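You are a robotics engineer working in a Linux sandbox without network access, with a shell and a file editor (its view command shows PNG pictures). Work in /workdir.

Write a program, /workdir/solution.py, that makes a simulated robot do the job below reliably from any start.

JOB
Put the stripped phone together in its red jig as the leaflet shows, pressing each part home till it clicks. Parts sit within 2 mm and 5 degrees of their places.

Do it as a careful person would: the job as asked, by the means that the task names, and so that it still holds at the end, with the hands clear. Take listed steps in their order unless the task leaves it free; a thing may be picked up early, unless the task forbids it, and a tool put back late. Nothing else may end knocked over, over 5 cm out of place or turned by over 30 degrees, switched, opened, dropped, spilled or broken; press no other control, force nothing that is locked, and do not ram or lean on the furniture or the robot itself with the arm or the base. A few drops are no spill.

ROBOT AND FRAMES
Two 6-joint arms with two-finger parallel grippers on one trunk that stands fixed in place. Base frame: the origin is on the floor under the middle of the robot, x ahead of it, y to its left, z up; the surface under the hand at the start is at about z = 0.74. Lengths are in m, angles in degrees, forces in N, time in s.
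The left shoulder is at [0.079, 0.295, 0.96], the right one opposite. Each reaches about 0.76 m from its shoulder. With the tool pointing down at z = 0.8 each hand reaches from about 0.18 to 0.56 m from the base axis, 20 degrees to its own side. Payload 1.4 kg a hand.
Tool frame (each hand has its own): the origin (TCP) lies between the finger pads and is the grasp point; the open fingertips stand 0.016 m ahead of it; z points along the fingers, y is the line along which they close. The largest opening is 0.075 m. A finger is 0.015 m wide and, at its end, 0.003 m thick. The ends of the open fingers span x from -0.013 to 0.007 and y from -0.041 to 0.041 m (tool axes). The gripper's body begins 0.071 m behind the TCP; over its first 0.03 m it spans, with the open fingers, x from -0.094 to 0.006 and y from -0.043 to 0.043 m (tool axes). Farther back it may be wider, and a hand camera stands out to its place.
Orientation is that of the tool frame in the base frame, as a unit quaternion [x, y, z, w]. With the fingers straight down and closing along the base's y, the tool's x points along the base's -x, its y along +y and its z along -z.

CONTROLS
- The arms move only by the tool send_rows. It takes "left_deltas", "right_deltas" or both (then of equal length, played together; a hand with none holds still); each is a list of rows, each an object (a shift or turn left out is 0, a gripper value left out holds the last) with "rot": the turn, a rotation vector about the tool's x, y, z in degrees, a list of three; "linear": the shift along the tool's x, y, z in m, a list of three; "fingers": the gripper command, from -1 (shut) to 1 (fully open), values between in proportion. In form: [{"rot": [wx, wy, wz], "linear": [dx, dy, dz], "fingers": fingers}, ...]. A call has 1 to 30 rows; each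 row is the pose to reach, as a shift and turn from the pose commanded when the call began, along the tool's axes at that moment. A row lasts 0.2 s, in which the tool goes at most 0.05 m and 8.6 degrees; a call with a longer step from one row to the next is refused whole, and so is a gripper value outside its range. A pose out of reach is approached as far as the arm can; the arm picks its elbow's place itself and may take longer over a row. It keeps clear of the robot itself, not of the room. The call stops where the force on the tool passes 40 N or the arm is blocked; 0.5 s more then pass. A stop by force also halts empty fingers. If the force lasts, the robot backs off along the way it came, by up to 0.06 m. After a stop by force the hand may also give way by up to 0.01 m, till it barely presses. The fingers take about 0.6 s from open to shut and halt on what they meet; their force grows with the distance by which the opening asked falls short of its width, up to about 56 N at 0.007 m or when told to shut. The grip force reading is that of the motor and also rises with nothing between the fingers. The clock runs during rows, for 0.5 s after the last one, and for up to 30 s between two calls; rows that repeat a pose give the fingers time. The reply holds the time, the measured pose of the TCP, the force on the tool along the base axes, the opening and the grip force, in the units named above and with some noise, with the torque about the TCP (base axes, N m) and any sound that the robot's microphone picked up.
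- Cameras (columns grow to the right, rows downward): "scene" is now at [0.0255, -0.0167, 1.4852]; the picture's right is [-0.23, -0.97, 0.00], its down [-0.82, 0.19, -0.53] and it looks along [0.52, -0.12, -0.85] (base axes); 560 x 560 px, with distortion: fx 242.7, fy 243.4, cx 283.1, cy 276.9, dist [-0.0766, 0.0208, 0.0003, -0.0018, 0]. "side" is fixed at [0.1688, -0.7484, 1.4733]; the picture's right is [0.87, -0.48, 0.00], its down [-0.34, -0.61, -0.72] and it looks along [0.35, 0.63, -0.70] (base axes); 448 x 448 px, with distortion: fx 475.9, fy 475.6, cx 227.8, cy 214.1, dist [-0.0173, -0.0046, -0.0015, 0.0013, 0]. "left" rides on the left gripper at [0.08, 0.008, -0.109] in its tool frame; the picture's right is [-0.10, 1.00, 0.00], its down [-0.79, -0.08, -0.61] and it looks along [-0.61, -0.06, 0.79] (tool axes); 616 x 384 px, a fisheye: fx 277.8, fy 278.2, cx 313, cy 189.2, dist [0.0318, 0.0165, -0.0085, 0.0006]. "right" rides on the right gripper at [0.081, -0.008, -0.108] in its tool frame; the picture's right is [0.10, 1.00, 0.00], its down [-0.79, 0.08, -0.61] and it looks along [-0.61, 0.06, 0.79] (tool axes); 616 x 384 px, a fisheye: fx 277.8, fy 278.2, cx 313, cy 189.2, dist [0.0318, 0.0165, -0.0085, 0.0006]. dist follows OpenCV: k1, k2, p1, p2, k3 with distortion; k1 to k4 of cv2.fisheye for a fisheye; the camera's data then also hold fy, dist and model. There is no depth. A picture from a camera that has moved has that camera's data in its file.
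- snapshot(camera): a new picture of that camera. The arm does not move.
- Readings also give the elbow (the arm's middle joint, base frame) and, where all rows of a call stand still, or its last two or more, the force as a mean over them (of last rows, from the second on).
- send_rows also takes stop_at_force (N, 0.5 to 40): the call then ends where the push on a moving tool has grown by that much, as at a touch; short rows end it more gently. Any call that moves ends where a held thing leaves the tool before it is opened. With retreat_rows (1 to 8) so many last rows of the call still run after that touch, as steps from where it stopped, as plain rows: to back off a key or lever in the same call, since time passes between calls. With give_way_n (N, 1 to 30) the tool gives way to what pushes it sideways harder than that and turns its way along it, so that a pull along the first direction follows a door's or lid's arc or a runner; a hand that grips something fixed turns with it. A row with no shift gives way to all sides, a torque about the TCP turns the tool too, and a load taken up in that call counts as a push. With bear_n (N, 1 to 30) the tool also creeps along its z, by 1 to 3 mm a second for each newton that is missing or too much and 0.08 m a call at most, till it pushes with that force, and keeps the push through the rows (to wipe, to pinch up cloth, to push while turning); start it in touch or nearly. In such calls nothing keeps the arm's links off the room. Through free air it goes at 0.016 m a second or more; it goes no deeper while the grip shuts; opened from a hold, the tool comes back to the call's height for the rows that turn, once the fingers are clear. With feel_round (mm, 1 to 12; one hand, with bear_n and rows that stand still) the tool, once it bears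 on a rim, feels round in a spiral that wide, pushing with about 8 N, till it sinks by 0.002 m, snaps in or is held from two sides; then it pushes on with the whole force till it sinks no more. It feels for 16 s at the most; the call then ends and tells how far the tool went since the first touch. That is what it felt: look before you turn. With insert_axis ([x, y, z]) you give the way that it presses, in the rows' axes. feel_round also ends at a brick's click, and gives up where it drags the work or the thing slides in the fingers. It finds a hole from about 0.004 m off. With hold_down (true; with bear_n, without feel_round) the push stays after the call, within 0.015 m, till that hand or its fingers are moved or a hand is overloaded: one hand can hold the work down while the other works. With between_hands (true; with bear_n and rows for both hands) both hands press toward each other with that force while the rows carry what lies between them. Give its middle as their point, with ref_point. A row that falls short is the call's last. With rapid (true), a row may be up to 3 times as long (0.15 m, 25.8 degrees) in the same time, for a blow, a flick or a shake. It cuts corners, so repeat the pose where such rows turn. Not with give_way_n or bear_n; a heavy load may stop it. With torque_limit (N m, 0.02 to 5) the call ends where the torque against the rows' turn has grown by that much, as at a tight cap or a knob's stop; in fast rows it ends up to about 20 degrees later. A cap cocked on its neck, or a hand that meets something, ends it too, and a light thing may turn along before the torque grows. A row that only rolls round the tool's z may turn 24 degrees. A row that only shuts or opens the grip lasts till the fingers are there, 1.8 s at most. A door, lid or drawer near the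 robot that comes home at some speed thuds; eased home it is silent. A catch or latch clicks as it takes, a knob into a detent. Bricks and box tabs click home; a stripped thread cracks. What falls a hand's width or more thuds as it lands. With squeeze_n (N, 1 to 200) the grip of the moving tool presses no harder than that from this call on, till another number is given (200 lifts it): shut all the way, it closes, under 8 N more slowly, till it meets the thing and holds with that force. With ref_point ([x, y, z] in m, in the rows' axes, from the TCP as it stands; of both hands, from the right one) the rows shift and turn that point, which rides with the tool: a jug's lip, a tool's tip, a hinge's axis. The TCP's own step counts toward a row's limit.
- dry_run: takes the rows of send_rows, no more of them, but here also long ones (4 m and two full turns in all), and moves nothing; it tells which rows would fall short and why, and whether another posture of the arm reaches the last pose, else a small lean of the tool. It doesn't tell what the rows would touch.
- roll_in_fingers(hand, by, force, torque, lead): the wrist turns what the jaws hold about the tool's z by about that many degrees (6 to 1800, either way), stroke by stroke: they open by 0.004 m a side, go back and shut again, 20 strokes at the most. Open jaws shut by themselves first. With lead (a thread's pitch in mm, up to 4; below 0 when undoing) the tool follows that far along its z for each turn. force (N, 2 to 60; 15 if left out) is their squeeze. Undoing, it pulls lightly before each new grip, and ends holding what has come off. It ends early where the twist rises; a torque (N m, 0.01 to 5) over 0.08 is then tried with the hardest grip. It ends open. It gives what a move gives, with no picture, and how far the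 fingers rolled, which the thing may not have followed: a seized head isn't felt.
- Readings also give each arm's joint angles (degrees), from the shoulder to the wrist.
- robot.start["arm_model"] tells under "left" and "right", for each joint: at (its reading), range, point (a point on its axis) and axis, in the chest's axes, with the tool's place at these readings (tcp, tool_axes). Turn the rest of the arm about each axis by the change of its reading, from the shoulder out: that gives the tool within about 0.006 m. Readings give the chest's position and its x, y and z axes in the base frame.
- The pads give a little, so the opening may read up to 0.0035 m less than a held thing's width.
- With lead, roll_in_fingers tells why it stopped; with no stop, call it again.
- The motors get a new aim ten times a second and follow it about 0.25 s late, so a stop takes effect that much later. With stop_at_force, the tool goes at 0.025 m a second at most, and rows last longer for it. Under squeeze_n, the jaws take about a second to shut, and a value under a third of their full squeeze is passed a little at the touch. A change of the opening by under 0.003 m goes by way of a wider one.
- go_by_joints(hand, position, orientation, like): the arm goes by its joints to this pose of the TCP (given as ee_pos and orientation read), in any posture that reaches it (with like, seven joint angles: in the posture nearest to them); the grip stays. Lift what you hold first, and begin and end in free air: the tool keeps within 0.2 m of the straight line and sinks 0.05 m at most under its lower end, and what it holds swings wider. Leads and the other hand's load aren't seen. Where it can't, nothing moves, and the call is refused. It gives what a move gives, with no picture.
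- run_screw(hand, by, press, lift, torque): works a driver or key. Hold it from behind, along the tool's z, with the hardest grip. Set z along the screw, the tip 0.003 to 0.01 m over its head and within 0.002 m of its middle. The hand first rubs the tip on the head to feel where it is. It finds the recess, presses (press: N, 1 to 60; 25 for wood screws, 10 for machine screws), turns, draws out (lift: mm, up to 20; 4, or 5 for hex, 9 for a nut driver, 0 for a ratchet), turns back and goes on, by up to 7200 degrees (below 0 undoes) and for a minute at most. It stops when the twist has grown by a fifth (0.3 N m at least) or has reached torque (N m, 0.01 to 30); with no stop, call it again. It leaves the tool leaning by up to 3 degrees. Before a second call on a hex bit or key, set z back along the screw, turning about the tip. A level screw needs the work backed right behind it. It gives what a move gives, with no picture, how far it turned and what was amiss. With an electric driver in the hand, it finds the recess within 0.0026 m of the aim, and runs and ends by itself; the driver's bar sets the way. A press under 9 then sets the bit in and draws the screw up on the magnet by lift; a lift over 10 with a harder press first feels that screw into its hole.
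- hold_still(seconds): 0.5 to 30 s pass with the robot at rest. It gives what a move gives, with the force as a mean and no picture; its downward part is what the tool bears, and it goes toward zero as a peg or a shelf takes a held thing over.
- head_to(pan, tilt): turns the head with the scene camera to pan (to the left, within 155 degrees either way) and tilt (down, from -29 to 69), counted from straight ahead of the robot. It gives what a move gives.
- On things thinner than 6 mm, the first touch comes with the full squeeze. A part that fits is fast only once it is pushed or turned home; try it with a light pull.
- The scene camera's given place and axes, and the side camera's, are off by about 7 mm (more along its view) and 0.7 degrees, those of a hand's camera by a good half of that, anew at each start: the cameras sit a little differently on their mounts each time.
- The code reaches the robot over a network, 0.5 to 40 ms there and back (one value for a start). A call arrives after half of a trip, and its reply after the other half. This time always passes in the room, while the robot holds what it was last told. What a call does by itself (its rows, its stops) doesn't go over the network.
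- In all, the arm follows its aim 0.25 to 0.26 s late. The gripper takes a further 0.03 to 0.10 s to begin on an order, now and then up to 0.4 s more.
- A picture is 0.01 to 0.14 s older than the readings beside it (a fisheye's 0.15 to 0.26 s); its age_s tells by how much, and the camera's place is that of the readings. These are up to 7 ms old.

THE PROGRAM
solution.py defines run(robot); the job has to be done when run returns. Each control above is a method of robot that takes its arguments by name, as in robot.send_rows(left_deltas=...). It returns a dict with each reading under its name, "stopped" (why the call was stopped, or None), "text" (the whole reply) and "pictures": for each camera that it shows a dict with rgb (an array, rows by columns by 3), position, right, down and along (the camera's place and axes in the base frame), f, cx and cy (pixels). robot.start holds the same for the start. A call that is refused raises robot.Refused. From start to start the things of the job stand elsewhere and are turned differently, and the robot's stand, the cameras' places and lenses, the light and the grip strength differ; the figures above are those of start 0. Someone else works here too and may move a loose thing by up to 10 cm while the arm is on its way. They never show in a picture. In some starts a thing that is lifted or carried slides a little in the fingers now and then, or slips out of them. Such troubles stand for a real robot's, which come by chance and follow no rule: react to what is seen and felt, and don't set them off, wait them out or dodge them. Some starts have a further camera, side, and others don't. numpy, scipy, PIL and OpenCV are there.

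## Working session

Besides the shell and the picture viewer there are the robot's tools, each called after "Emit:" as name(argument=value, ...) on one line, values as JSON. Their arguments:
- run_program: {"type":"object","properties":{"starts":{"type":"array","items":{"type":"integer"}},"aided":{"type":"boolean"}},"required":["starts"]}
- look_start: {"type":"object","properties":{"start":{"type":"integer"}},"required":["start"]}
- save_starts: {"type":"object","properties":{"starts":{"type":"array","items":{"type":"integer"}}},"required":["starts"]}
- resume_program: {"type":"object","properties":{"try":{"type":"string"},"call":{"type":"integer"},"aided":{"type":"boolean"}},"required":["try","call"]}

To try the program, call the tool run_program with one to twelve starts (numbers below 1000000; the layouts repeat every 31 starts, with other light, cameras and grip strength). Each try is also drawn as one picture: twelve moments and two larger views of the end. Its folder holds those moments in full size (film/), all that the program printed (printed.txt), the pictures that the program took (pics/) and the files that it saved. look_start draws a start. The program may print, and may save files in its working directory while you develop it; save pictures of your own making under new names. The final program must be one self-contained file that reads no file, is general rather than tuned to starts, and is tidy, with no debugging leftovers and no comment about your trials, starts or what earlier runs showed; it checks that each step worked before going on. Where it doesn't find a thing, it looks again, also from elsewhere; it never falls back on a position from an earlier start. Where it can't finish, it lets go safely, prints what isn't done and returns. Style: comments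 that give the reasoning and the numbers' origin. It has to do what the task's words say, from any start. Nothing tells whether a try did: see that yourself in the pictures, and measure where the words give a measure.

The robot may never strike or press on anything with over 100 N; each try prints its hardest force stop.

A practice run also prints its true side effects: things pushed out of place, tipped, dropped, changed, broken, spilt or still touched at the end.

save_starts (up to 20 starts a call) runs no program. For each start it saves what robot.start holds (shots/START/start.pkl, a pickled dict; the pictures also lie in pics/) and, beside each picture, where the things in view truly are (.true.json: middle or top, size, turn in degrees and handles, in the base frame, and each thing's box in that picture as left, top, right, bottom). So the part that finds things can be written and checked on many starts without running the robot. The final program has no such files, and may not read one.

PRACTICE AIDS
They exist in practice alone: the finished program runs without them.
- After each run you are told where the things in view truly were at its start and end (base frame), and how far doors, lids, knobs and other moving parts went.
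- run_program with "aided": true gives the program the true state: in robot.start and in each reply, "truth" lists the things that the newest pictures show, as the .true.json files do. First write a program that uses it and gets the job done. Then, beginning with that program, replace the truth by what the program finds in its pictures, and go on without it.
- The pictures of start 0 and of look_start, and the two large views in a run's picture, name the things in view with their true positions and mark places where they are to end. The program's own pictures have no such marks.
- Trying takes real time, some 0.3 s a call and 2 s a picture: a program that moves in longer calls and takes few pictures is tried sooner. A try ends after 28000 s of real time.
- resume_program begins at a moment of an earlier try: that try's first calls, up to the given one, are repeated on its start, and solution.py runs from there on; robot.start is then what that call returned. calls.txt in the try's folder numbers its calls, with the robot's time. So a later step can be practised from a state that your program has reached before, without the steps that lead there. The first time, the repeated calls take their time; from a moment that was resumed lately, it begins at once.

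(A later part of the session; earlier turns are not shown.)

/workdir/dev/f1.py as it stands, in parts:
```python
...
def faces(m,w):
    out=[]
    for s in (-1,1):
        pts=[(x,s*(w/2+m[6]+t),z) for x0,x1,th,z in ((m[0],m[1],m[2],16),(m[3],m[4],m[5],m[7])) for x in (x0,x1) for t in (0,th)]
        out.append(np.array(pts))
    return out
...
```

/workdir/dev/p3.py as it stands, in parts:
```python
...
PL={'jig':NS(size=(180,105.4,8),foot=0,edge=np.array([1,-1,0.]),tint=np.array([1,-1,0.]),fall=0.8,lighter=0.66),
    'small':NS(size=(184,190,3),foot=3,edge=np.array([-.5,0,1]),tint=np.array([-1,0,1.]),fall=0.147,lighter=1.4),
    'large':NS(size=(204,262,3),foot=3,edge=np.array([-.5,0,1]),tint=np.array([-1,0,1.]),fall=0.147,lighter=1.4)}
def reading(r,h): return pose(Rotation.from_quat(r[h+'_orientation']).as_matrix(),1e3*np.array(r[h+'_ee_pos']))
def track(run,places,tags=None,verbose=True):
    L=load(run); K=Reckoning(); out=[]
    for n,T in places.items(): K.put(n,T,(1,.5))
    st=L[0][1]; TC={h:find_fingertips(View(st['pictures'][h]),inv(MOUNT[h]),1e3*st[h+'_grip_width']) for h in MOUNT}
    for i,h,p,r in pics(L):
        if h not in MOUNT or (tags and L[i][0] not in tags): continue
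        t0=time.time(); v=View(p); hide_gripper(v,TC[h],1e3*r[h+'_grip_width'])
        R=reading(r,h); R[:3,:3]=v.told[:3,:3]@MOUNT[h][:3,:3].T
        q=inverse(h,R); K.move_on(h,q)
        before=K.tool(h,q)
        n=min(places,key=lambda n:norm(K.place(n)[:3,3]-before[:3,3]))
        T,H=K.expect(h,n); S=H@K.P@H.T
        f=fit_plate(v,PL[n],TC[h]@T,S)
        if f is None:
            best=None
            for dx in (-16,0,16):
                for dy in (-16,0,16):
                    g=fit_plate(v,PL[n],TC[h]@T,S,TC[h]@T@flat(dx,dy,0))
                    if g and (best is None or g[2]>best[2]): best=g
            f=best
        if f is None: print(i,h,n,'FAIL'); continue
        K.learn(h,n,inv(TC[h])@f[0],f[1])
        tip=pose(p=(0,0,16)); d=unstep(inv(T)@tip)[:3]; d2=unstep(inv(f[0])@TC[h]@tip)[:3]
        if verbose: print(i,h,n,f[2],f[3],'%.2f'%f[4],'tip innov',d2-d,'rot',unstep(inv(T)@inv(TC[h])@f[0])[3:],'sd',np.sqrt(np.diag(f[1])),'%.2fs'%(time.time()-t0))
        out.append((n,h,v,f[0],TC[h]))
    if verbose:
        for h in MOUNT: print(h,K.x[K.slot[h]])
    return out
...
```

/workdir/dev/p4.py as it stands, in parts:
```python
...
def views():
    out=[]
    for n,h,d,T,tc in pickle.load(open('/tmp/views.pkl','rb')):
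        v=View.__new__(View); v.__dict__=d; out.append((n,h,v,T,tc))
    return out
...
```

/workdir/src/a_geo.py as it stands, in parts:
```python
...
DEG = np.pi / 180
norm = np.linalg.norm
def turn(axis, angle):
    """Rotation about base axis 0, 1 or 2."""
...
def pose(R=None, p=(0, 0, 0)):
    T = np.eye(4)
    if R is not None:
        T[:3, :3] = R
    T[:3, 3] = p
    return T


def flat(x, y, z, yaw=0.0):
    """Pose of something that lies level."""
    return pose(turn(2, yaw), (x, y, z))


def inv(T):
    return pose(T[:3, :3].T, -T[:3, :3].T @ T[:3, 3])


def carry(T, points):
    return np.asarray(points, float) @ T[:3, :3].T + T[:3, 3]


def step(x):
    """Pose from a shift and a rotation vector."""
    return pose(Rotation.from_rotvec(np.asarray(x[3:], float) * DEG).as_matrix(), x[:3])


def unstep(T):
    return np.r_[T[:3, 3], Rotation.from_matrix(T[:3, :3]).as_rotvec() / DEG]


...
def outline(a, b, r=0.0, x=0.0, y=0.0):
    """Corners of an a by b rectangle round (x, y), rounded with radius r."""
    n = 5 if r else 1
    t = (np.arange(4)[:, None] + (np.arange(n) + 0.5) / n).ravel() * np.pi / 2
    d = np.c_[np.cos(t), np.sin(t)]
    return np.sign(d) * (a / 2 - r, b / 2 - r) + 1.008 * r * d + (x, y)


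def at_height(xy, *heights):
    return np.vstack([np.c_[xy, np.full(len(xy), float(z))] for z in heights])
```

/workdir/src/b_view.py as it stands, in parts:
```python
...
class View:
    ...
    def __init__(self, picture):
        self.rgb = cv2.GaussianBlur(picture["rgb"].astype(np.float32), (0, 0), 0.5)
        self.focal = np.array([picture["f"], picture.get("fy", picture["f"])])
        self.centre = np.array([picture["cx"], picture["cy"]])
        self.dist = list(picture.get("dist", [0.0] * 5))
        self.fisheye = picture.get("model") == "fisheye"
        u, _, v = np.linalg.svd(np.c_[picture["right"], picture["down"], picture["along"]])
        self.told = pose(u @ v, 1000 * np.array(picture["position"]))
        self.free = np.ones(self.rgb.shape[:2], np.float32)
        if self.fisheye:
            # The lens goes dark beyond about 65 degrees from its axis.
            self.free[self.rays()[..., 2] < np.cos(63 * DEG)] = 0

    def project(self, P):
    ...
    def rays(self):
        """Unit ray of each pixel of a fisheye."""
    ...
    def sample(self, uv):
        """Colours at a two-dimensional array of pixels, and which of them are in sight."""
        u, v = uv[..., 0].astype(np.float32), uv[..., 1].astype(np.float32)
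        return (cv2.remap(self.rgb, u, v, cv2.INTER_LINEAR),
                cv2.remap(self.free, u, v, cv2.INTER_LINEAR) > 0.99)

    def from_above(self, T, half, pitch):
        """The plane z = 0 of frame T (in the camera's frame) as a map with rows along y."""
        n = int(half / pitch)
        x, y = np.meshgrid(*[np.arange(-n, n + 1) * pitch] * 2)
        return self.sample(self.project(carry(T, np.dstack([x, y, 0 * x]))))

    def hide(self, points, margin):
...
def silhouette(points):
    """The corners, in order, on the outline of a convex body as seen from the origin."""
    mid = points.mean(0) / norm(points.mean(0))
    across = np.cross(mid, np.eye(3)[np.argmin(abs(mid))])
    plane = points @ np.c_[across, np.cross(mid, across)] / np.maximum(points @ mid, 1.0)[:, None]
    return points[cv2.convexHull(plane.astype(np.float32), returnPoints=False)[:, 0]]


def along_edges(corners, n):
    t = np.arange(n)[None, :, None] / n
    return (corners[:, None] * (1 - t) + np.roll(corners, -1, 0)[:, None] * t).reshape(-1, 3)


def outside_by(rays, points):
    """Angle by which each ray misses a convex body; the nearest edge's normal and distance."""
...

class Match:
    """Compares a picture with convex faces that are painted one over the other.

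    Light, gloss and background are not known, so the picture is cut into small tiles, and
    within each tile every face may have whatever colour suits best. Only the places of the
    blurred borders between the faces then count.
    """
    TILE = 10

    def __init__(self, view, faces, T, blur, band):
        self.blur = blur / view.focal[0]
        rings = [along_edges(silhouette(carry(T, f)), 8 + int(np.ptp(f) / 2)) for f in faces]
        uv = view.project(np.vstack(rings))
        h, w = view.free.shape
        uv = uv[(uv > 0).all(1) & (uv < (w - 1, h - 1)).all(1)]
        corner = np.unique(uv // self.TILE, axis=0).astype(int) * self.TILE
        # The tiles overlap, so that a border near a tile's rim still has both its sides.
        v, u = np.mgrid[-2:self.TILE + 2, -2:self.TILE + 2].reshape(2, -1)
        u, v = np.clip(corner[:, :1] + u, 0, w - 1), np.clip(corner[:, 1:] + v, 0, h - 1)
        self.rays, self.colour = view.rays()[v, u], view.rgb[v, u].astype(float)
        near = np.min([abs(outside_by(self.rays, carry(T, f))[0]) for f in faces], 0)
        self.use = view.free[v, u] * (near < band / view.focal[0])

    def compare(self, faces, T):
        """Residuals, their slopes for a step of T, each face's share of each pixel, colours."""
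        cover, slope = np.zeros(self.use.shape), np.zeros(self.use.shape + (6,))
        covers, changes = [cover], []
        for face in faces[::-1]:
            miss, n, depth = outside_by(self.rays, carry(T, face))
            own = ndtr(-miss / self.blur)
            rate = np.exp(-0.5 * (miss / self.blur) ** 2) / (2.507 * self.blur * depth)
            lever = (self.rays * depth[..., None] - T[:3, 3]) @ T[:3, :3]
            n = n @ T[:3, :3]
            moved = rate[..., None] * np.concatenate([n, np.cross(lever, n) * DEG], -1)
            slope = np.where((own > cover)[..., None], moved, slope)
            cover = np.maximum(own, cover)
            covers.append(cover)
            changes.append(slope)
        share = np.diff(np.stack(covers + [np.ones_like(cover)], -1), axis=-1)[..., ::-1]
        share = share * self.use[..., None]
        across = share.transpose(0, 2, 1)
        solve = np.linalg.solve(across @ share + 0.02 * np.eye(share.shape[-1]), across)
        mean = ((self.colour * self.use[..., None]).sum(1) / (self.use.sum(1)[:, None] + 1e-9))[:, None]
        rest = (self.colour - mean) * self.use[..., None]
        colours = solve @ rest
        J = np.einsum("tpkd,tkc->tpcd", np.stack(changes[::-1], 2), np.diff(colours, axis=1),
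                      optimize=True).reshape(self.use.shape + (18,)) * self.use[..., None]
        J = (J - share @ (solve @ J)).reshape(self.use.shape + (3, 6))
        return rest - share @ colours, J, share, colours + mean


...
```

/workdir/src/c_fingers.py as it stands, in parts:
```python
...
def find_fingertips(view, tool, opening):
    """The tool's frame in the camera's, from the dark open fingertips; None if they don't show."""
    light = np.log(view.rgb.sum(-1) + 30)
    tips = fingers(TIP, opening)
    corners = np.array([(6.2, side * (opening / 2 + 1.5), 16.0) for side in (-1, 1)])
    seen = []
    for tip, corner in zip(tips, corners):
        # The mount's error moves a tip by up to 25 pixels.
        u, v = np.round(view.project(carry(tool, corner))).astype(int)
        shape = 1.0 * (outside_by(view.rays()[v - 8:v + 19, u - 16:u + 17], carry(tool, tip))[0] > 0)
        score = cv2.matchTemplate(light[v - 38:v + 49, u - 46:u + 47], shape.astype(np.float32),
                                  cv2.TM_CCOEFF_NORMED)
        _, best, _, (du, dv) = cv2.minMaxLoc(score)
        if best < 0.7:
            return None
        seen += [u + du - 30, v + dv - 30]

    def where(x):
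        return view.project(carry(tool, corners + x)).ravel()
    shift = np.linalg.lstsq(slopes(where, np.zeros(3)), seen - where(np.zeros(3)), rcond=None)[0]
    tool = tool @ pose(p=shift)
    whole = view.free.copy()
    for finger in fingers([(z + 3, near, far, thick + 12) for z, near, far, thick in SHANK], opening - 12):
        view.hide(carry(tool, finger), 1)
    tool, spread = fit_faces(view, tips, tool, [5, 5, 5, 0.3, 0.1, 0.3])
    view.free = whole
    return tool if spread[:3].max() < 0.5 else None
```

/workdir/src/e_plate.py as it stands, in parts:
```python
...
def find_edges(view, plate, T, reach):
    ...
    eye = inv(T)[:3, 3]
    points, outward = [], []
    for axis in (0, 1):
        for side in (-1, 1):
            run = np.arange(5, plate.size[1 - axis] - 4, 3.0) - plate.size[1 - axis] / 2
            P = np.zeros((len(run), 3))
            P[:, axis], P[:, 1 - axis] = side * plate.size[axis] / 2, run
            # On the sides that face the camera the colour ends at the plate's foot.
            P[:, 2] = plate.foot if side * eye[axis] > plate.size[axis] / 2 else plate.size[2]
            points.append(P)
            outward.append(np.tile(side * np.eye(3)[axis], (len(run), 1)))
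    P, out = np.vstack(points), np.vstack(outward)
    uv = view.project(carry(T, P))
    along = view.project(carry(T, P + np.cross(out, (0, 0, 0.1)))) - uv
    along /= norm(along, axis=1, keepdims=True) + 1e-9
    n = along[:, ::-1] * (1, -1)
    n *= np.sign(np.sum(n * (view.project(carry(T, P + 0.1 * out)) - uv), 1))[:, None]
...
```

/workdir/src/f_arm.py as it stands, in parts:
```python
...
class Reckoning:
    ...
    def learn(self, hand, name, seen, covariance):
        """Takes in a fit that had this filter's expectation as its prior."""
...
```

```bash
cd /workdir; python3 - <<'EOF'
s=open('src/b_view.py').read()
a=s.index("class Match:")
s=s[:a]
s=s.replace('''        n = int(half / pitch)
        x, y = np.meshgrid(*[np.arange(-n, n + 1) * pitch] * 2)
        return self.sample(self.project(carry(T, np.dstack([x, y, 0 * x]))))
''','''        n = 2 * int(half / pitch) + 1
        x, y = np.meshgrid(*[(np.arange(2 * n) - n + 0.5) * pitch / 2] * 2)
        colour, free = self.sample(self.project(carry(T, np.dstack([x, y, 0 * x]))))
        return (cv2.resize(colour, (n, n), interpolation=cv2.INTER_AREA),
                free.reshape(n, 2, n, 2).all((1, 3)))
''')
s=s.replace('''        self.free = np.ones(''','''        self.grey = np.full(3, 140.0)
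        self.free = np.ones(''')
s+='''class Match:
    """Compares a picture with convex faces that are painted one over the other.

    Light, gloss and background are hardly known, so the picture is cut into small tiles, and
    within each tile every face may take nearly whatever colour suits best. What counts then is
    where the blurred borders between the faces lie.
    """
    TILE = 10

    def __init__(self, view, faces, T, blur):
        self.faces, self.blur = faces, blur / view.focal[0]
        rings = [along_edges(silhouette(carry(T, f)), 8 + int(np.ptp(f) / 2)) for f in faces]
        uv = view.project(np.vstack(rings))
        h, w = view.free.shape
        uv = uv[(uv > 0).all(1) & (uv < (w - 1, h - 1)).all(1)].astype(int)
        uv = uv[view.free[uv[:, 1], uv[:, 0]] > 0]
        corner = np.unique(uv // self.TILE, axis=0) * self.TILE
        # The tiles overlap, so that a border near a tile's rim still has both its sides.
        v, u = np.mgrid[-2:self.TILE + 2, -2:self.TILE + 2].reshape(2, -1)
        u, v = np.clip(corner[:, :1] + u, 0, w - 1), np.clip(corner[:, 1:] + v, 0, h - 1)
        self.rays, self.colour = view.rays()[v, u], view.rgb[v, u].astype(float)
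        near = np.min([abs(outside_by(self.rays, carry(T, f))[0]) for f in faces], 0)
        self.use = view.free[v, u] * (near < (2 * blur + 1.5) / view.focal[0])

    def compare(self, T, usual, trust):
        """Residuals, their slopes for a step of T, and each face's area and colour in each tile.

        The background comes first, then the faces. Their usual colours count like so many
        pixels as trust says.
        """
        cover, slope = np.zeros(self.use.shape), np.zeros(self.use.shape + (6,))
        covers, changes = [cover], []
        for face in self.faces[::-1]:
            miss, n, depth = outside_by(self.rays, carry(T, face))
            own = ndtr(-miss / self.blur)
            rate = np.exp(-0.5 * (miss / self.blur) ** 2) / (2.507 * self.blur * depth)
            lever = (self.rays * depth[..., None] - T[:3, 3]) @ T[:3, :3]
            n = n @ T[:3, :3]
            moved = rate[..., None] * np.concatenate([n, np.cross(lever, n) * DEG], -1)
            slope = np.where((own > cover)[..., None], moved, slope)
            cover = np.maximum(own, cover)
            covers.append(cover)
            changes.append(slope)
        use = self.use[..., None]
        share = np.diff(np.stack(covers + [np.ones_like(cover)], -1), axis=-1)[..., ::-1] * use
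        across = share.transpose(0, 2, 1)
        solve = np.linalg.solve(across @ share + np.diag(trust), across)
        rest = self.colour * use - share @ usual
        colours = usual + solve @ rest
        J = np.einsum("tpkd,tkc->tpcd", np.stack(changes[::-1], 2), np.diff(colours, axis=1),
                      optimize=True).reshape(self.use.shape + (18,)) * use
        J = (J - share @ (solve @ J)).reshape(self.use.shape + (3, 6))
        return self.colour * use - share @ colours, J, share.sum(1), colours


def fit_faces(view, faces, paints, T0, spread, blurs=(2.0, 1.3, 0.9)):
    """Pose of the faces in the camera's frame, near T0 within the given spreads, and its spreads.

    Paints are in per cent of the bench's grey; None stands for a face of unknown colour.
    """
    prior = np.diag(1 / np.square(spread))
    paints = [None] + list(paints)
    trust = np.array([0.02 if paint is None else 1.5 for paint in paints])
    usual = told = np.array([paint or (70, 70, 70) for paint in paints]) * view.grey / 100
    T, H = T0, prior
    for blur in blurs:
        match = Match(view, faces, T, blur)
        for _ in range(5 if match.use.any() else 0):
            r, J, area, colours = match.compare(T, usual, trust)
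            usual = (np.einsum("tk,tkc->kc", area, colours) + 10 * told) / (area.sum(0) + 10)[:, None]
            # A tile weighs by how well it fits; its errors go together over some 24 numbers.
            noise = np.sqrt(24 * (np.square(r).sum((1, 2)) / (3 * match.use.sum(1) + 1) + 6))
            J = (J / noise[:, None, None, None]).reshape(-1, 6)
            H = J.T @ J + prior
            x = np.linalg.solve(H, J.T @ (r / noise[:, None, None]).ravel() - prior @ unstep(inv(T0) @ T))
            T = T @ step(x)
            if norm(x[:3]) < 0.03 * blur and norm(x[3:]) < 0.1 * blur:
                break
    return T, np.sqrt(np.diag(np.linalg.inv(H)))


def tones(colour):
    """Lightness and tint of colours that are given as shares of the bench's grey."""
    mean = colour.mean(-1, keepdims=True)
    return np.log(mean[..., 0] + 0.25), (colour - mean) / (mean + 0.3)


def search(view, thing, T, half, turns=180.0):
    """Where the thing's top view fits best, up to half mm and turns degrees from pose T.

    Gives the pose (camera's frame) and a score from 0 to 1 for colours and edges together.
    """
    pitch = max(0.5, thing.radius / 40, half / 150)
    n = int(thing.radius / pitch) + 2
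    colour, free = view.from_above(T @ pose(p=(0, 0, thing.top)), half + (n + 1) * pitch, pitch)
    colour = (colour / view.grey).astype(np.float32)
    light, tint = tones(colour)
    soft = cv2.GaussianBlur(np.log(colour + 0.25), (0, 0), 0.8)
    gx, gy = (cv2.Sobel(soft, -1, *d) / 8 for d in ((1, 0), (0, 1)))
    free = cv2.erode(free.astype(np.float32), np.ones((3, 3)))
    # Edge directions with their angle doubled, so that it doesn't matter which side is lighter.
    edge = (np.square(gx + 1j * gy).sum(-1) * free / ((gx * gx + gy * gy).sum(-1) + 0.002))
    alike = {}
    for k, piece in enumerate(thing.pieces):
        if piece.paint:
            own_light, own_tint = tones(np.array(piece.paint) / 100)
            alike[k + 1] = free * np.exp(-0.5 * ((light - own_light) / 0.42) ** 2 - 0.5 * (
                norm(tint - own_tint, axis=-1) / (0.045 + 0.3 * norm(own_tint))) ** 2)

    def correlate(image, kernel):
        return cv2.matchTemplate(image.astype(np.float32), kernel.astype(np.float32), cv2.TM_CCORR)
    turns, best = min(turns, thing.symmetry / 2), (T, 0.0)
    count = int(np.ceil(turns * DEG * thing.radius / pitch / 1.5))
    for yaw in np.linspace(-turns, turns, 2 * count + 1):
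        label, lines = np.zeros((2 * n + 1, 2 * n + 1), np.uint8), np.zeros((2 * n + 1, 2 * n + 1), complex)
        for k, piece in enumerate(thing.pieces):
            ring = piece.outline @ turn(2, yaw)[:2, :2].T / pitch + n
            cv2.fillPoly(label, [np.round(16 * ring).astype(np.int32)], k + 1, shift=4)
            for a, b in zip(ring, np.roll(ring, -1, 0)):
                u, v = np.round(np.linspace(a, b, int(norm(b - a)) + 2)).astype(int).T
                lines[v, u] = -(complex(*(b - a)) / (norm(b - a) + 1e-9)) ** 2
        hues = weights = 0
        for k, similar in alike.items():
            mask = (label == k) / np.sqrt(np.sum(label == k) + 1)
            hues, weights = hues + correlate(similar, mask), weights + mask
        # What is hidden doesn't count, unless it is most of the thing.
        hues = hues / np.maximum(correlate(free, weights), 0.4 * weights.sum())
        edges = correlate(edge.real, lines.real) + correlate(edge.imag, lines.imag)
        edges = edges / np.maximum(correlate(free, abs(lines)), 0.4 * abs(lines).sum())
        score = np.sqrt(np.maximum(hues, 0) * np.maximum(edges, 0))
        v, u = np.unravel_index(score.argmax(), score.shape)
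        if score[v, u] > best[1]:
            x, y = (np.array([u, v]) - len(score) // 2) * pitch
            best = T @ flat(x, y, 0, yaw), float(score[v, u])
    return best


'''
open('src/b_view.py','w').write(s)
s=open('src/c_fingers.py').read()
s=s.replace("fit_faces(view, tips, tool,","fit_faces(view, tips, [None, None], tool,")
open('src/c_fingers.py','w').write(s)
EOF
cat > src/d_things.py <<'EOF'
# ---------------------------------------------------------------- the things

class Piece:
    """A rounded block of a thing, from height low to high; a mere marking if these are equal."""

    def __init__(self, paint, size, low, high, at=(0, 0), r=0.0):
        self.paint, self.size, self.low, self.high = paint, size, low, high
        self.outline = outline(*size, r, *at)


def disc(paint, across, low, high, at=(0, 0)):
    return Piece(paint, (across, across), low, high, at, across / 2)


class Thing:
    """Pieces from the bottom up, round an origin under the middle of the first."""

    def __init__(self, name, pieces, symmetry=360):
        self.name, self.pieces, self.symmetry = name, pieces, symmetry
        self.size, self.top = np.array(pieces[0].size, float), pieces[0].high
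        self.height = max(piece.high for piece in pieces)
        self.radius = norm(pieces[0].outline, axis=1).max()
        self.faces, self.paints = [], []
        for piece in pieces:
            if piece.low < piece.high:
                self.faces.append(at_height(piece.outline, piece.low, piece.high))
                self.paints.append(None)
            self.faces.append(at_height(piece.outline, piece.high))
            self.paints.append(piece.paint)


class Part(Thing):
    def __init__(self, name, slot, seat, across, pieces, symmetry=360):
        super().__init__(name, pieces, symmetry)
        self.slot, self.seat, self.across = flat(*slot, 13), flat(*seat), across


class Plate(Thing):
    def __init__(self, name, pieces, foot, tint, edge, fall, lighter):
        super().__init__(name, pieces)
        self.foot, self.fall, self.lighter = foot, fall, lighter
        self.tint, self.edge = np.array(tint, float), np.array(edge, float)


SILVER, BLACK, DARK = (122, 121, 123), (32, 31, 32), (46, 45, 46)
MACRO = Part("macro camera", (62, -62), (-39.5, -17.7, 10), "y", [
    Piece((120, 106, 62), (8.6, 8.6), 0, 3.4), disc((42, 40, 46), 6.2, 3.4, 4.6)], 90)
CAMERA = Part("main camera", (0, -62), (-55.2, -17.8, 10), "y", [
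    Piece(SILVER, (11.5, 11.5), 0, 3.4), disc((40, 40, 46), 9.4, 3.4, 4.6)], 90)
BOARD = Part("main board", (-62, -8), (-44.2, 7.9, 10), "x", [
    Piece((55, 83, 58), (35.8, 33.8), 0, 1.6), Piece((54, 52, 51), (18.6, 20.7), 2.4, 2.4, (-5.7, 3.8)),
    Piece(SILVER, (8.5, 11.6), 2.3, 2.3, (11.5, 9)), Piece(DARK, (4, 9.2), 2.3, 2.3, (14.4, -11.1))])
SHIELD = Part("copper shield", (62, 56), (-49.9, 11.7, 11.8), "xy", [
    Piece((118, 75, 45), (18, 20), 0, 2.2)], 180)
SPEAKER = Part("loudspeaker", (-62, 56), (53.3, 16.6, 10), "x", [
    Piece(DARK, (17.6, 16.8), 0, 4), Piece(SILVER, (13, 10), 4, 4), Piece(DARK, (9.6, 6.6), 4, 4)], 180)
CHARGER = Part("charging board", (62, -8), (53.2, -3.5, 10), "x", [
    Piece((46, 64, 100), (18, 18.8), 0, 1.6), Piece(DARK, (3.8, 8.9), 2.5, 2.5, (-5.3, 0.4)),
    Piece(SILVER, (6, 7.8), 1.6, 2.9, (5.6, 0))])
MOTOR = Part("vibration motor", (-62, -62), (53.3, -20.3, 10), "x", [
    disc((128, 120, 122), 9.9, 0, 2.7), disc((130, 45, 40), 7.3, 2.7, 2.7)], 0)
BATTERY = Part("battery", (-52, -92), (8.9, 0, 10), "y", [
    Piece((136, 130, 128), (65.4, 47.2), 0, 4.3, r=1.4), Piece((132, 99, 43), (5.1, 46), 4.3, 4.3, (-29.6, 0))])
FLEX = Part("flex strip", (54, -92), (9, -3.2, 12.6), "y", [
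    Piece((120, 72, 42), (82.8, 8.1), 1.7, 1.7), Piece((120, 105, 95), (4, 9), 1.7, 1.7, (-39.2, 0)),
    Piece((120, 105, 95), (4, 9), 1.7, 1.7, (39.2, 0))], 180)
COVER = Part("board cover", (0, 54), (-44.2, 0, 10), "xy", [
    Piece(BLACK, (37, 54.8), 0, 6, r=2.6), Piece(SILVER, (4.6, 4.6), 6, 6, (-10.9, 20.9)),
    Piece((40, 39, 40), (16.1, 12), 6, 6, (3.1, 7.9)), disc(None, 9.3, 6, 6, (-11.1, -17.9)),
    disc(None, 7, 6, 6, (4.8, -17.7))])
FRAME = Part("inner frame", (0, -4), (0, 0, 10), "y", [
    Piece((107, 109, 113), (135.8, 61.9), 0, 6, r=7.4), Piece(None, (109.4, 57.2), 6, 6, (-10.9, 0), 4),
    Piece((135, 133, 130), (4.7, 4.7), 6, 6, (54.9, -20))])
PANEL = Part("back panel", (0, 92), (0, 0, 16.5), "y", [
    Piece((83, 81, 84), (136, 62), 0, 1.0, r=7.4), disc(None, 8.7, 1, 1, (-56.1, -17.8)),
    disc(None, 6.7, 1, 1, (-40.2, -17.9))])
BEZEL = Part("lens bezel", (0, -8), (-48.2, -17.8, 17.5), "xy", [
    Piece((108, 108, 113), (30, 14.9), 0, 1.2, r=6.1), disc((20, 20, 23), 7.5, 1.5, 1.5, (-8, 0)),
    disc((20, 20, 23), 7.5, 1.5, 1.5, (8, 0))], 180)
ORDER = [MACRO, CAMERA, BOARD, SHIELD, SPEAKER, CHARGER, MOTOR, BATTERY, FLEX, COVER, FRAME, PANEL, BEZEL]
LARGE_PARTS = [BATTERY, FLEX, FRAME, PANEL]


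def rest(name, size, parts):
    pieces = [Piece((114, 126, 133), size, 0, 3)]
    pieces += [Piece(p.pieces[0].paint, p.size, 3, 3, p.slot[:2, 3]) for p in parts
               if p.radius > 10 and p is not FRAME]
    return Plate(name, pieces, 3, (-1, 0, 1), (-0.5, 0, 1), 0.147, 1.4)


SMALL = rest("small rest", (184, 190), [p for p in ORDER if p not in LARGE_PARTS])
LARGE = rest("large rest", (204, 262), LARGE_PARTS)
JIG = Plate("jig", [Piece((110, 48, 37), (180, 105.4), 0, 8), Piece((100, 101, 103), (136, 62), 8, 8, r=7.4),
                    Piece((42, 42, 44), (65.2, 47.4), 8, 8, (8.9, 0))], 0, (1, -1, 0), (1, -1, 0), 0.8, 0.66)


EOF
python3 - <<'EOF'
s=open('/workdir/src/e_plate.py').read()
s=s.replace("plate.size[2]","plate.top")
s+='''def bench_grey(view, plate, T):
    """The colour of the bench round a plate, or None if too little of it shows."""
    ring = np.vstack([along_edges(at_height(outline(*(plate.size + gap)), 0), 40) for gap in (30, 60)])
    colour, free = view.sample(view.project(carry(T, ring))[None])
    return np.median(colour[free], 0) if free.sum() > 40 else None


'''
open('/workdir/src/e_plate.py','w').write(s)
s=open('/workdir/dev/p3.py').read()
a=s.index("PL=");b=s.index("def reading")
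s=s[:a]+"PL={'jig':JIG,'small':SMALL,'large':LARGE}\n"+s[b:]
s=s.replace("        K.learn(","        v.grey=bench_grey(v,PL[n],f[0]); K.learn(")
open('/workdir/dev/p3.py','w').write(s)
EOF
cat > dev/p8.py <<'EOF'
exec(open("dev/p4.py").read().rsplit("if __name__",1)[0])
V=views(); rng=np.random.default_rng(1)
for part in ORDER:
    E=[];S=[];F=[];t1=t2=0
    for n,h,v,T,tc in V:
        if n!=('large' if part in LARGE_PARTS else 'small'): continue
        T=T@part.slot
        f=v.sample(v.project(along_edges(carry(T,at_height(part.pieces[0].outline,2)),6))[None])[1].mean()
        if f<0.6 or norm(T[:3,3])>215: continue
        t=time.time(); A,s=search(v,part,T@flat(*rng.normal(size=2)*2,0,rng.normal()*3),7,10); t1+=time.time()-t
        t=time.time(); B,sd=fit_faces(v,part.faces,part.paints,A,[2,2,.05,.1,.1,4]); t2+=time.time()-t
        E.append(np.r_[unstep(inv(T)@A)[[0,1,5]],unstep(inv(T)@B)[[0,1,5]],sd[[0,1,5]]]); S.append(s)
    E=np.array(E); print('%-16s'%part.name,len(E),'search sd',E[:,:3].std(0),'fit mean',E[:,3:6].mean(0),'sd',E[:,3:6].std(0),'claims',np.median(E[:,6:],0),'score',np.percentile(S,[0,50,100]),'%.2f %.2f'%(t1/len(E),t2/len(E)))
EOF
python3 dev/p3.py >/dev/null; python3 dev/p8.py
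```

```text
macro camera     11 search sd [0.86 0.65 3.86] fit mean [-1.04 -0.35  0.92] sd [1.32 0.54 1.21] claims [0.09 0.07 1.26] score [0.42 0.53 0.59] 0.02 0.14
main camera      12 search sd [0.6  0.33 3.07] fit mean [-0.5  -0.13  0.35] sd [0.98 0.63 0.89] claims [0.06 0.04 0.76] score [0.55 0.66 0.73] 0.04 0.14
main board       13 search sd [0.44 0.97 0.61] fit mean [-0.36 -0.25 -0.16] sd [0.58 0.95 0.24] claims [0.04 0.05 0.15] score [0.58 0.68 0.72] 0.13 0.24
copper shield    6 search sd [0.52 0.91 1.6 ] fit mean [-1.26 -1.02  0.25] sd [0.5  1.41 0.49] claims [0.06 0.07 0.35] score [0.63 0.82 0.86] 0.06 0.08
loudspeaker      13 search sd [0.42 1.44 1.95] fit mean [-0.35 -0.56 -0.03] sd [0.44 1.28 0.59] claims [0.02 0.04 0.22] score [0.62 0.77 0.82] 0.05 0.10
charging board   10 search sd [0.7  0.72 1.27] fit mean [-0.94 -0.28 -0.25] sd [0.89 0.79 0.89] claims [0.06 0.06 0.41] score [0.49 0.65 0.68] 0.06 0.12
vibration motor  12 search sd [0.61 0.63 2.47] fit mean [-0.23  0.03  0.33] sd [0.52 0.58 2.51] claims [0.05 0.06 2.83] score [0.65 0.72 0.77] 0.01 0.07
battery          8 search sd [0.56 0.8  0.5 ] fit mean [ 0.41 -0.34 -0.04] sd [0.45 0.5  0.18] claims [0.03 0.03 0.05] score [0.8  0.88 0.9 ] 0.08 0.16
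flex strip       7 search sd [0.47 0.44 0.56] fit mean [-0.03 -0.4   0.  ] sd [0.46 0.41 0.16] claims [0.09 0.03 0.07] score [0.63 0.66 0.75] 0.08 0.09
board cover      12 search sd [0.42 1.01 0.84] fit mean [-0.56 -0.29 -0.17] sd [0.55 0.91 0.12] claims [0.03 0.04 0.07] score [0.76 0.83 0.86] 0.17 0.37
inner frame      10 search sd [0.68 0.96 0.93] fit mean [ 0.28 -0.1  -0.08] sd [0.52 0.67 0.16] claims [0.03 0.03 0.04] score [0.66 0.78 0.85] 0.13 0.62
back panel       5 search sd [0.99 0.52 0.56] fit mean [ 0.86 -0.2   0.04] sd [1.07 0.61 0.11] claims [0.07 0.05 0.07] score [0.73 0.74 0.84] 0.13 0.66
lens bezel       17 search sd [0.5  0.63 0.97] fit mean [-0.07 -0.18 -0.14] sd [0.54 0.54 0.39] claims [0.03 0.04 0.21] score [0.63 0.75 0.79] 0.13 0.16
```

```bash
cd /workdir; cat > dev/p9.py <<'EOF'
exec(open("dev/p4.py").read().rsplit("if __name__",1)[0])
V=views(); D=[]
for ip,part in enumerate(ORDER):
    for iv,(n,h,v,T,tc) in enumerate(V):
        if n!=('large' if part in LARGE_PARTS else 'small'): continue
        T=T@part.slot
        f=v.sample(v.project(along_edges(carry(T,at_height(part.pieces[0].outline,2)),6))[None])[1].mean()
        if f<0.6 or norm(T[:3,3])>215: continue
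        A,s=search(v,part,T,5,0)
        B,sd=fit_faces(v,part.faces,part.paints,A,[2,2,.05,.1,.1,4]); eye=inv(T)[:3,3]
        uv=v.project(T[:3,3]); e=unstep(inv(T)@B)[:2]
        D.append((ip,iv,*e,*(eye[:2]/eye[2]),*uv,*(v.project(B[:3,3])-uv)))
D=np.array(D); pickle.dump(D,open('/tmp/D.pkl','wb'))
for ip,part in enumerate(ORDER):
    d=D[D[:,0]==ip]; A=np.zeros((2*len(d),3)); A[0::2,0]=1;A[1::2,1]=1;A[:,2]=d[:,4:6].ravel(); b=d[:,2:4].ravel()
    x=np.linalg.lstsq(A,b,rcond=None)[0]; print('%-16s'%part.name,'x y dz',x*[1,1,-1],'res',(b-A@x).std().round(2))
for iv in (2,7,16,17):
    print(iv); print(D[D[:,1]==iv][:,[0,2,3,4,5,6,7,8,9]])
EOF
python3 dev/p9.py
```

```text
macro camera     x y dz [ 0.87 -0.11 -2.24] res 0.27
main camera      x y dz [ 0.28 -0.19 -1.56] res 0.25
main board       x y dz [-0.2   0.12 -1.55] res 0.23
copper shield    x y dz [ 0.74  0.57 -2.73] res 0.14
loudspeaker      x y dz [-0.09  0.53 -1.56] res 0.3
charging board   x y dz [ 0.53  0.26 -1.99] res 0.19
vibration motor  x y dz [-0.2  -0.18 -1.07] res 0.21
battery          x y dz [-0.15 -0.31 -0.97] res 0.36
flex strip       x y dz [ 0.29 -0.24 -0.85] res 0.27
board cover      x y dz [ 0.15  0.48 -1.58] res 0.18
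inner frame      x y dz [ 0.12  0.14 -0.52] res 0.54
back panel       x y dz [ 0.71  0.68 -1.63] res 0.47
lens bezel       x y dz [ 0.36  0.13 -0.96] res 0.26
2
[[  0.    -0.72   0.01  -0.78   0.2  104.38   2.67   0.91  -0.45]
 [  2.    -0.16  -0.17   0.07  -0.16 339.69  44.03   0.29  -0.34]
 [  3.    -1.28  -1.11  -0.78  -0.6  169.28 172.     0.86  -1.5 ]
 [  4.    -0.09  -0.25   0.07  -0.6  348.52 149.94   0.12  -0.37]
 [  5.    -0.88  -0.07  -0.78  -0.16 132.61  87.03   1.04  -0.46]
 [  9.    -0.34  -0.48  -0.35  -0.58 250.15 158.2    0.33  -0.74]
 [ 12.    -0.04  -0.07  -0.35  -0.16 223.6   62.32   0.06  -0.16]]
7
[[  0.    -1.3   -0.11  -0.98   0.06 325.25 215.92  -0.33  -1.21]
 [  1.    -0.55  -0.04  -0.57   0.06 314.11 143.84  -0.19  -0.76]
 [  2.    -0.27  -0.31  -0.15  -0.31 401.11  31.55  -0.58  -0.47]
 [  4.    -0.27  -0.35  -0.15  -0.74 503.74  33.26  -0.45  -0.49]
 [  6.    -0.2   -0.12  -0.15   0.06 297.72  41.48  -0.28  -0.35]
 [  9.    -0.83  -0.57  -0.57  -0.72 487.05 127.13  -0.5   -1.09]
 [ 12.    -0.09  -0.09  -0.57  -0.31 400.68 134.15  -0.13  -0.11]]
16
[[  0.    -3.53  -0.84  -1.74  -0.32 184.84 138.42   0.15  -2.78]
 [  1.    -1.2   -0.53  -1.08  -0.32 218.88  81.14  -0.06  -1.8 ]
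 [  2.    -0.71  -1.05  -0.42  -0.89 392.53  49.19  -0.24  -2.06]
 [  4.    -0.59  -1.87  -0.42  -1.58 454.94 103.56  -0.47  -1.71]
 [  5.    -3.23  -1.8   -1.74  -0.89 256.47 156.15  -0.13  -2.33]
 [  9.    -1.7   -2.12  -1.08  -1.56 376.84 142.93  -0.09  -1.92]
 [ 12.    -0.67  -0.72  -1.08  -0.89 307.57 113.85  -0.29  -0.97]]
17
[[  1.    -2.38  -0.77  -1.76  -0.31 181.87 144.92  -0.23  -1.95]
 [  2.    -1.61  -1.56  -1.08  -0.9  306.94 119.36  -0.47  -2.28]
 [  4.    -1.42  -1.74  -1.08  -1.6  379.15 149.15  -0.    -1.52]
 [  6.    -1.24  -0.74  -1.08  -0.31 215.96  86.24  -0.46  -2.05]
 [ 12.    -1.13  -1.15  -1.76  -0.9  254.98 162.65  -0.68  -0.97]]
```

```bash
cd /workdir; ls -la . src dev runs; wc -l src/*.py dev/*.py
```

```text
.:
total 68
drwxr-xr-x  8 agent agent  4096 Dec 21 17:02 .
drwxr-xr-x 22 root  root   4096 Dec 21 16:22 ..
drwxr-xr-x  2 agent agent  4096 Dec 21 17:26 dev
drwxr-xr-x  2 agent agent  4096 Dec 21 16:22 pics
drwxr-xr-x 11 agent agent  4096 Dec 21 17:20 runs
drwxr-xr-x 33 agent agent  4096 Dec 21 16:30 shots
-rw-r--r--  1 agent agent 30003 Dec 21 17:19 solution.py
drwxr-xr-x  2 agent agent  4096 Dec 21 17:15 src
drwxr-xr-x  3 agent agent  4096 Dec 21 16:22 start0
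-rw-r--r--  1 agent agent   853 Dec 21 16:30 tr.py

dev:
total 124
drwxr-xr-x 2 agent agent 4096 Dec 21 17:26 .
drwxr-xr-x 8 agent agent 4096 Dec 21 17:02 ..
-rw-r--r-- 1 agent agent 1285 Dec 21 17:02 L.py
-rw-r--r-- 1 agent agent 1755 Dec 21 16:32 base0.py
-rw-r--r-- 1 agent agent 3668 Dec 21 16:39 base1.py
-rw-r--r-- 1 agent agent 1558 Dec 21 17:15 e1.py
-rw-r--r-- 1 agent agent 1137 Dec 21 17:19 e2.py
-rw-r--r-- 1 agent agent 2424 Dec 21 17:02 f1.py
-rw-r--r-- 1 agent agent  874 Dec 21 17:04 f2.py
-rw-r--r-- 1 agent agent  435 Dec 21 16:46 j1.py
-rw-r--r-- 1 agent agent 3732 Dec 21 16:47 j2.py
-rw-r--r-- 1 agent agent 1585 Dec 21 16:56 k2.py
-rw-r--r-- 1 agent agent 1856 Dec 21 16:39 kin.py
-rw-r--r-- 1 agent agent  707 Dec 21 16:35 kinfit.py
-rw-r--r-- 1 agent agent 1537 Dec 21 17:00 lay.py
-rw-r--r-- 1 agent agent  658 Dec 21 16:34 mont.py
-rw-r--r-- 1 agent agent  563 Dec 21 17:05 p1.py
-rw-r--r-- 1 agent agent 1123 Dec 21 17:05 p2.py
-rw-r--r-- 1 agent agent 2088 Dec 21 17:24 p3.py
-rw-r--r-- 1 agent agent 1620 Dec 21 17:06 p4.py
-rw-r--r-- 1 agent agent 4019 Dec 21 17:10 p5.py
-rw-r--r-- 1 agent agent  852 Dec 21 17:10 p6.py
-rw-r--r-- 1 agent agent 1342 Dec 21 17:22 p7.py
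-rw-r--r-- 1 agent agent  961 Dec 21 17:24 p8.py
-rw-r--r-- 1 agent agent 1045 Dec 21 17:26 p9.py
-rw-r--r-- 1 agent agent 2266 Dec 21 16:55 r1.py
-rw-r--r-- 1 agent agent  348 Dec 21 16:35 t1.py
-rw-r--r-- 1 agent agent  602 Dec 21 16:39 t2.py
-rw-r--r-- 1 agent agent  803 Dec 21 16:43 t3.py
-rw-r--r-- 1 agent agent 3267 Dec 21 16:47 vis.py
-rw-r--r-- 1 agent agent 1379 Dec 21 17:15 wrap.py

runs:
total 44
drwxr-xr-x 11 agent agent 4096 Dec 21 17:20 .
drwxr-xr-x  8 agent agent 4096 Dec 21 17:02 ..
drwxr-xr-x  3 agent agent 4096 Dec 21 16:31 003_start4
drwxr-xr-x  4 agent agent 4096 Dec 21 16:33 004_start0
drwxr-xr-x  4 agent agent 4096 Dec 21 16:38 005_start0
drwxr-xr-x  4 agent agent 4096 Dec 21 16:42 006_start0
drwxr-xr-x  4 agent agent 4096 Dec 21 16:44 007_start0
drwxr-xr-x  4 agent agent 4096 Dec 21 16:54 008_start4
drwxr-xr-x  4 agent agent 4096 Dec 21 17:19 009_start0
drwxr-xr-x  4 agent agent 4096 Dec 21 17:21 010_start0
drwxr-xr-x  4 agent agent 4096 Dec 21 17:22 010_start7

src:
total 56
drwxr-xr-x 2 agent agent  4096 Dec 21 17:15 .
drwxr-xr-x 8 agent agent  4096 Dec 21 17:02 ..
-rw-r--r-- 1 agent agent  2153 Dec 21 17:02 a_geo.py
-rw-r--r-- 1 agent agent 11968 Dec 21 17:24 b_view.py
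-rw-r--r-- 1 agent agent  2421 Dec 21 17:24 c_fingers.py
-rw-r--r-- 1 agent agent  5161 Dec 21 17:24 d_things.py
-rw-r--r-- 1 agent agent  4006 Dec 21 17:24 e_plate.py
-rw-r--r-- 1 agent agent  5079 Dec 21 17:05 f_arm.py
-rw-r--r-- 1 agent agent  5492 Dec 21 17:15 g_hand.py
   83 src/a_geo.py
  232 src/b_view.py
   52 src/c_fingers.py
   96 src/d_things.py
   76 src/e_plate.py
  114 src/f_arm.py
  118 src/g_hand.py
   26 dev/L.py
   38 dev/base0.py
   77 dev/base1.py
   27 dev/e1.py
   20 dev/e2.py
   54 dev/f1.py
   19 dev/f2.py
   13 dev/j1.py
   63 dev/j2.py
   29 dev/k2.py
   40 dev/kin.py
   10 dev/kinfit.py
   23 dev/lay.py
   13 dev/mont.py
    8 dev/p1.py
   19 dev/p2.py
   37 dev/p3.py
   32 dev/p4.py
   63 dev/p5.py
   14 dev/p6.py
   23 dev/p7.py
   13 dev/p8.py
   18 dev/p9.py
   34 dev/r1.py
    8 dev/t1.py
   15 dev/t2.py
   16 dev/t3.py
   62 dev/vis.py
   28 dev/wrap.py
 1613 total
```

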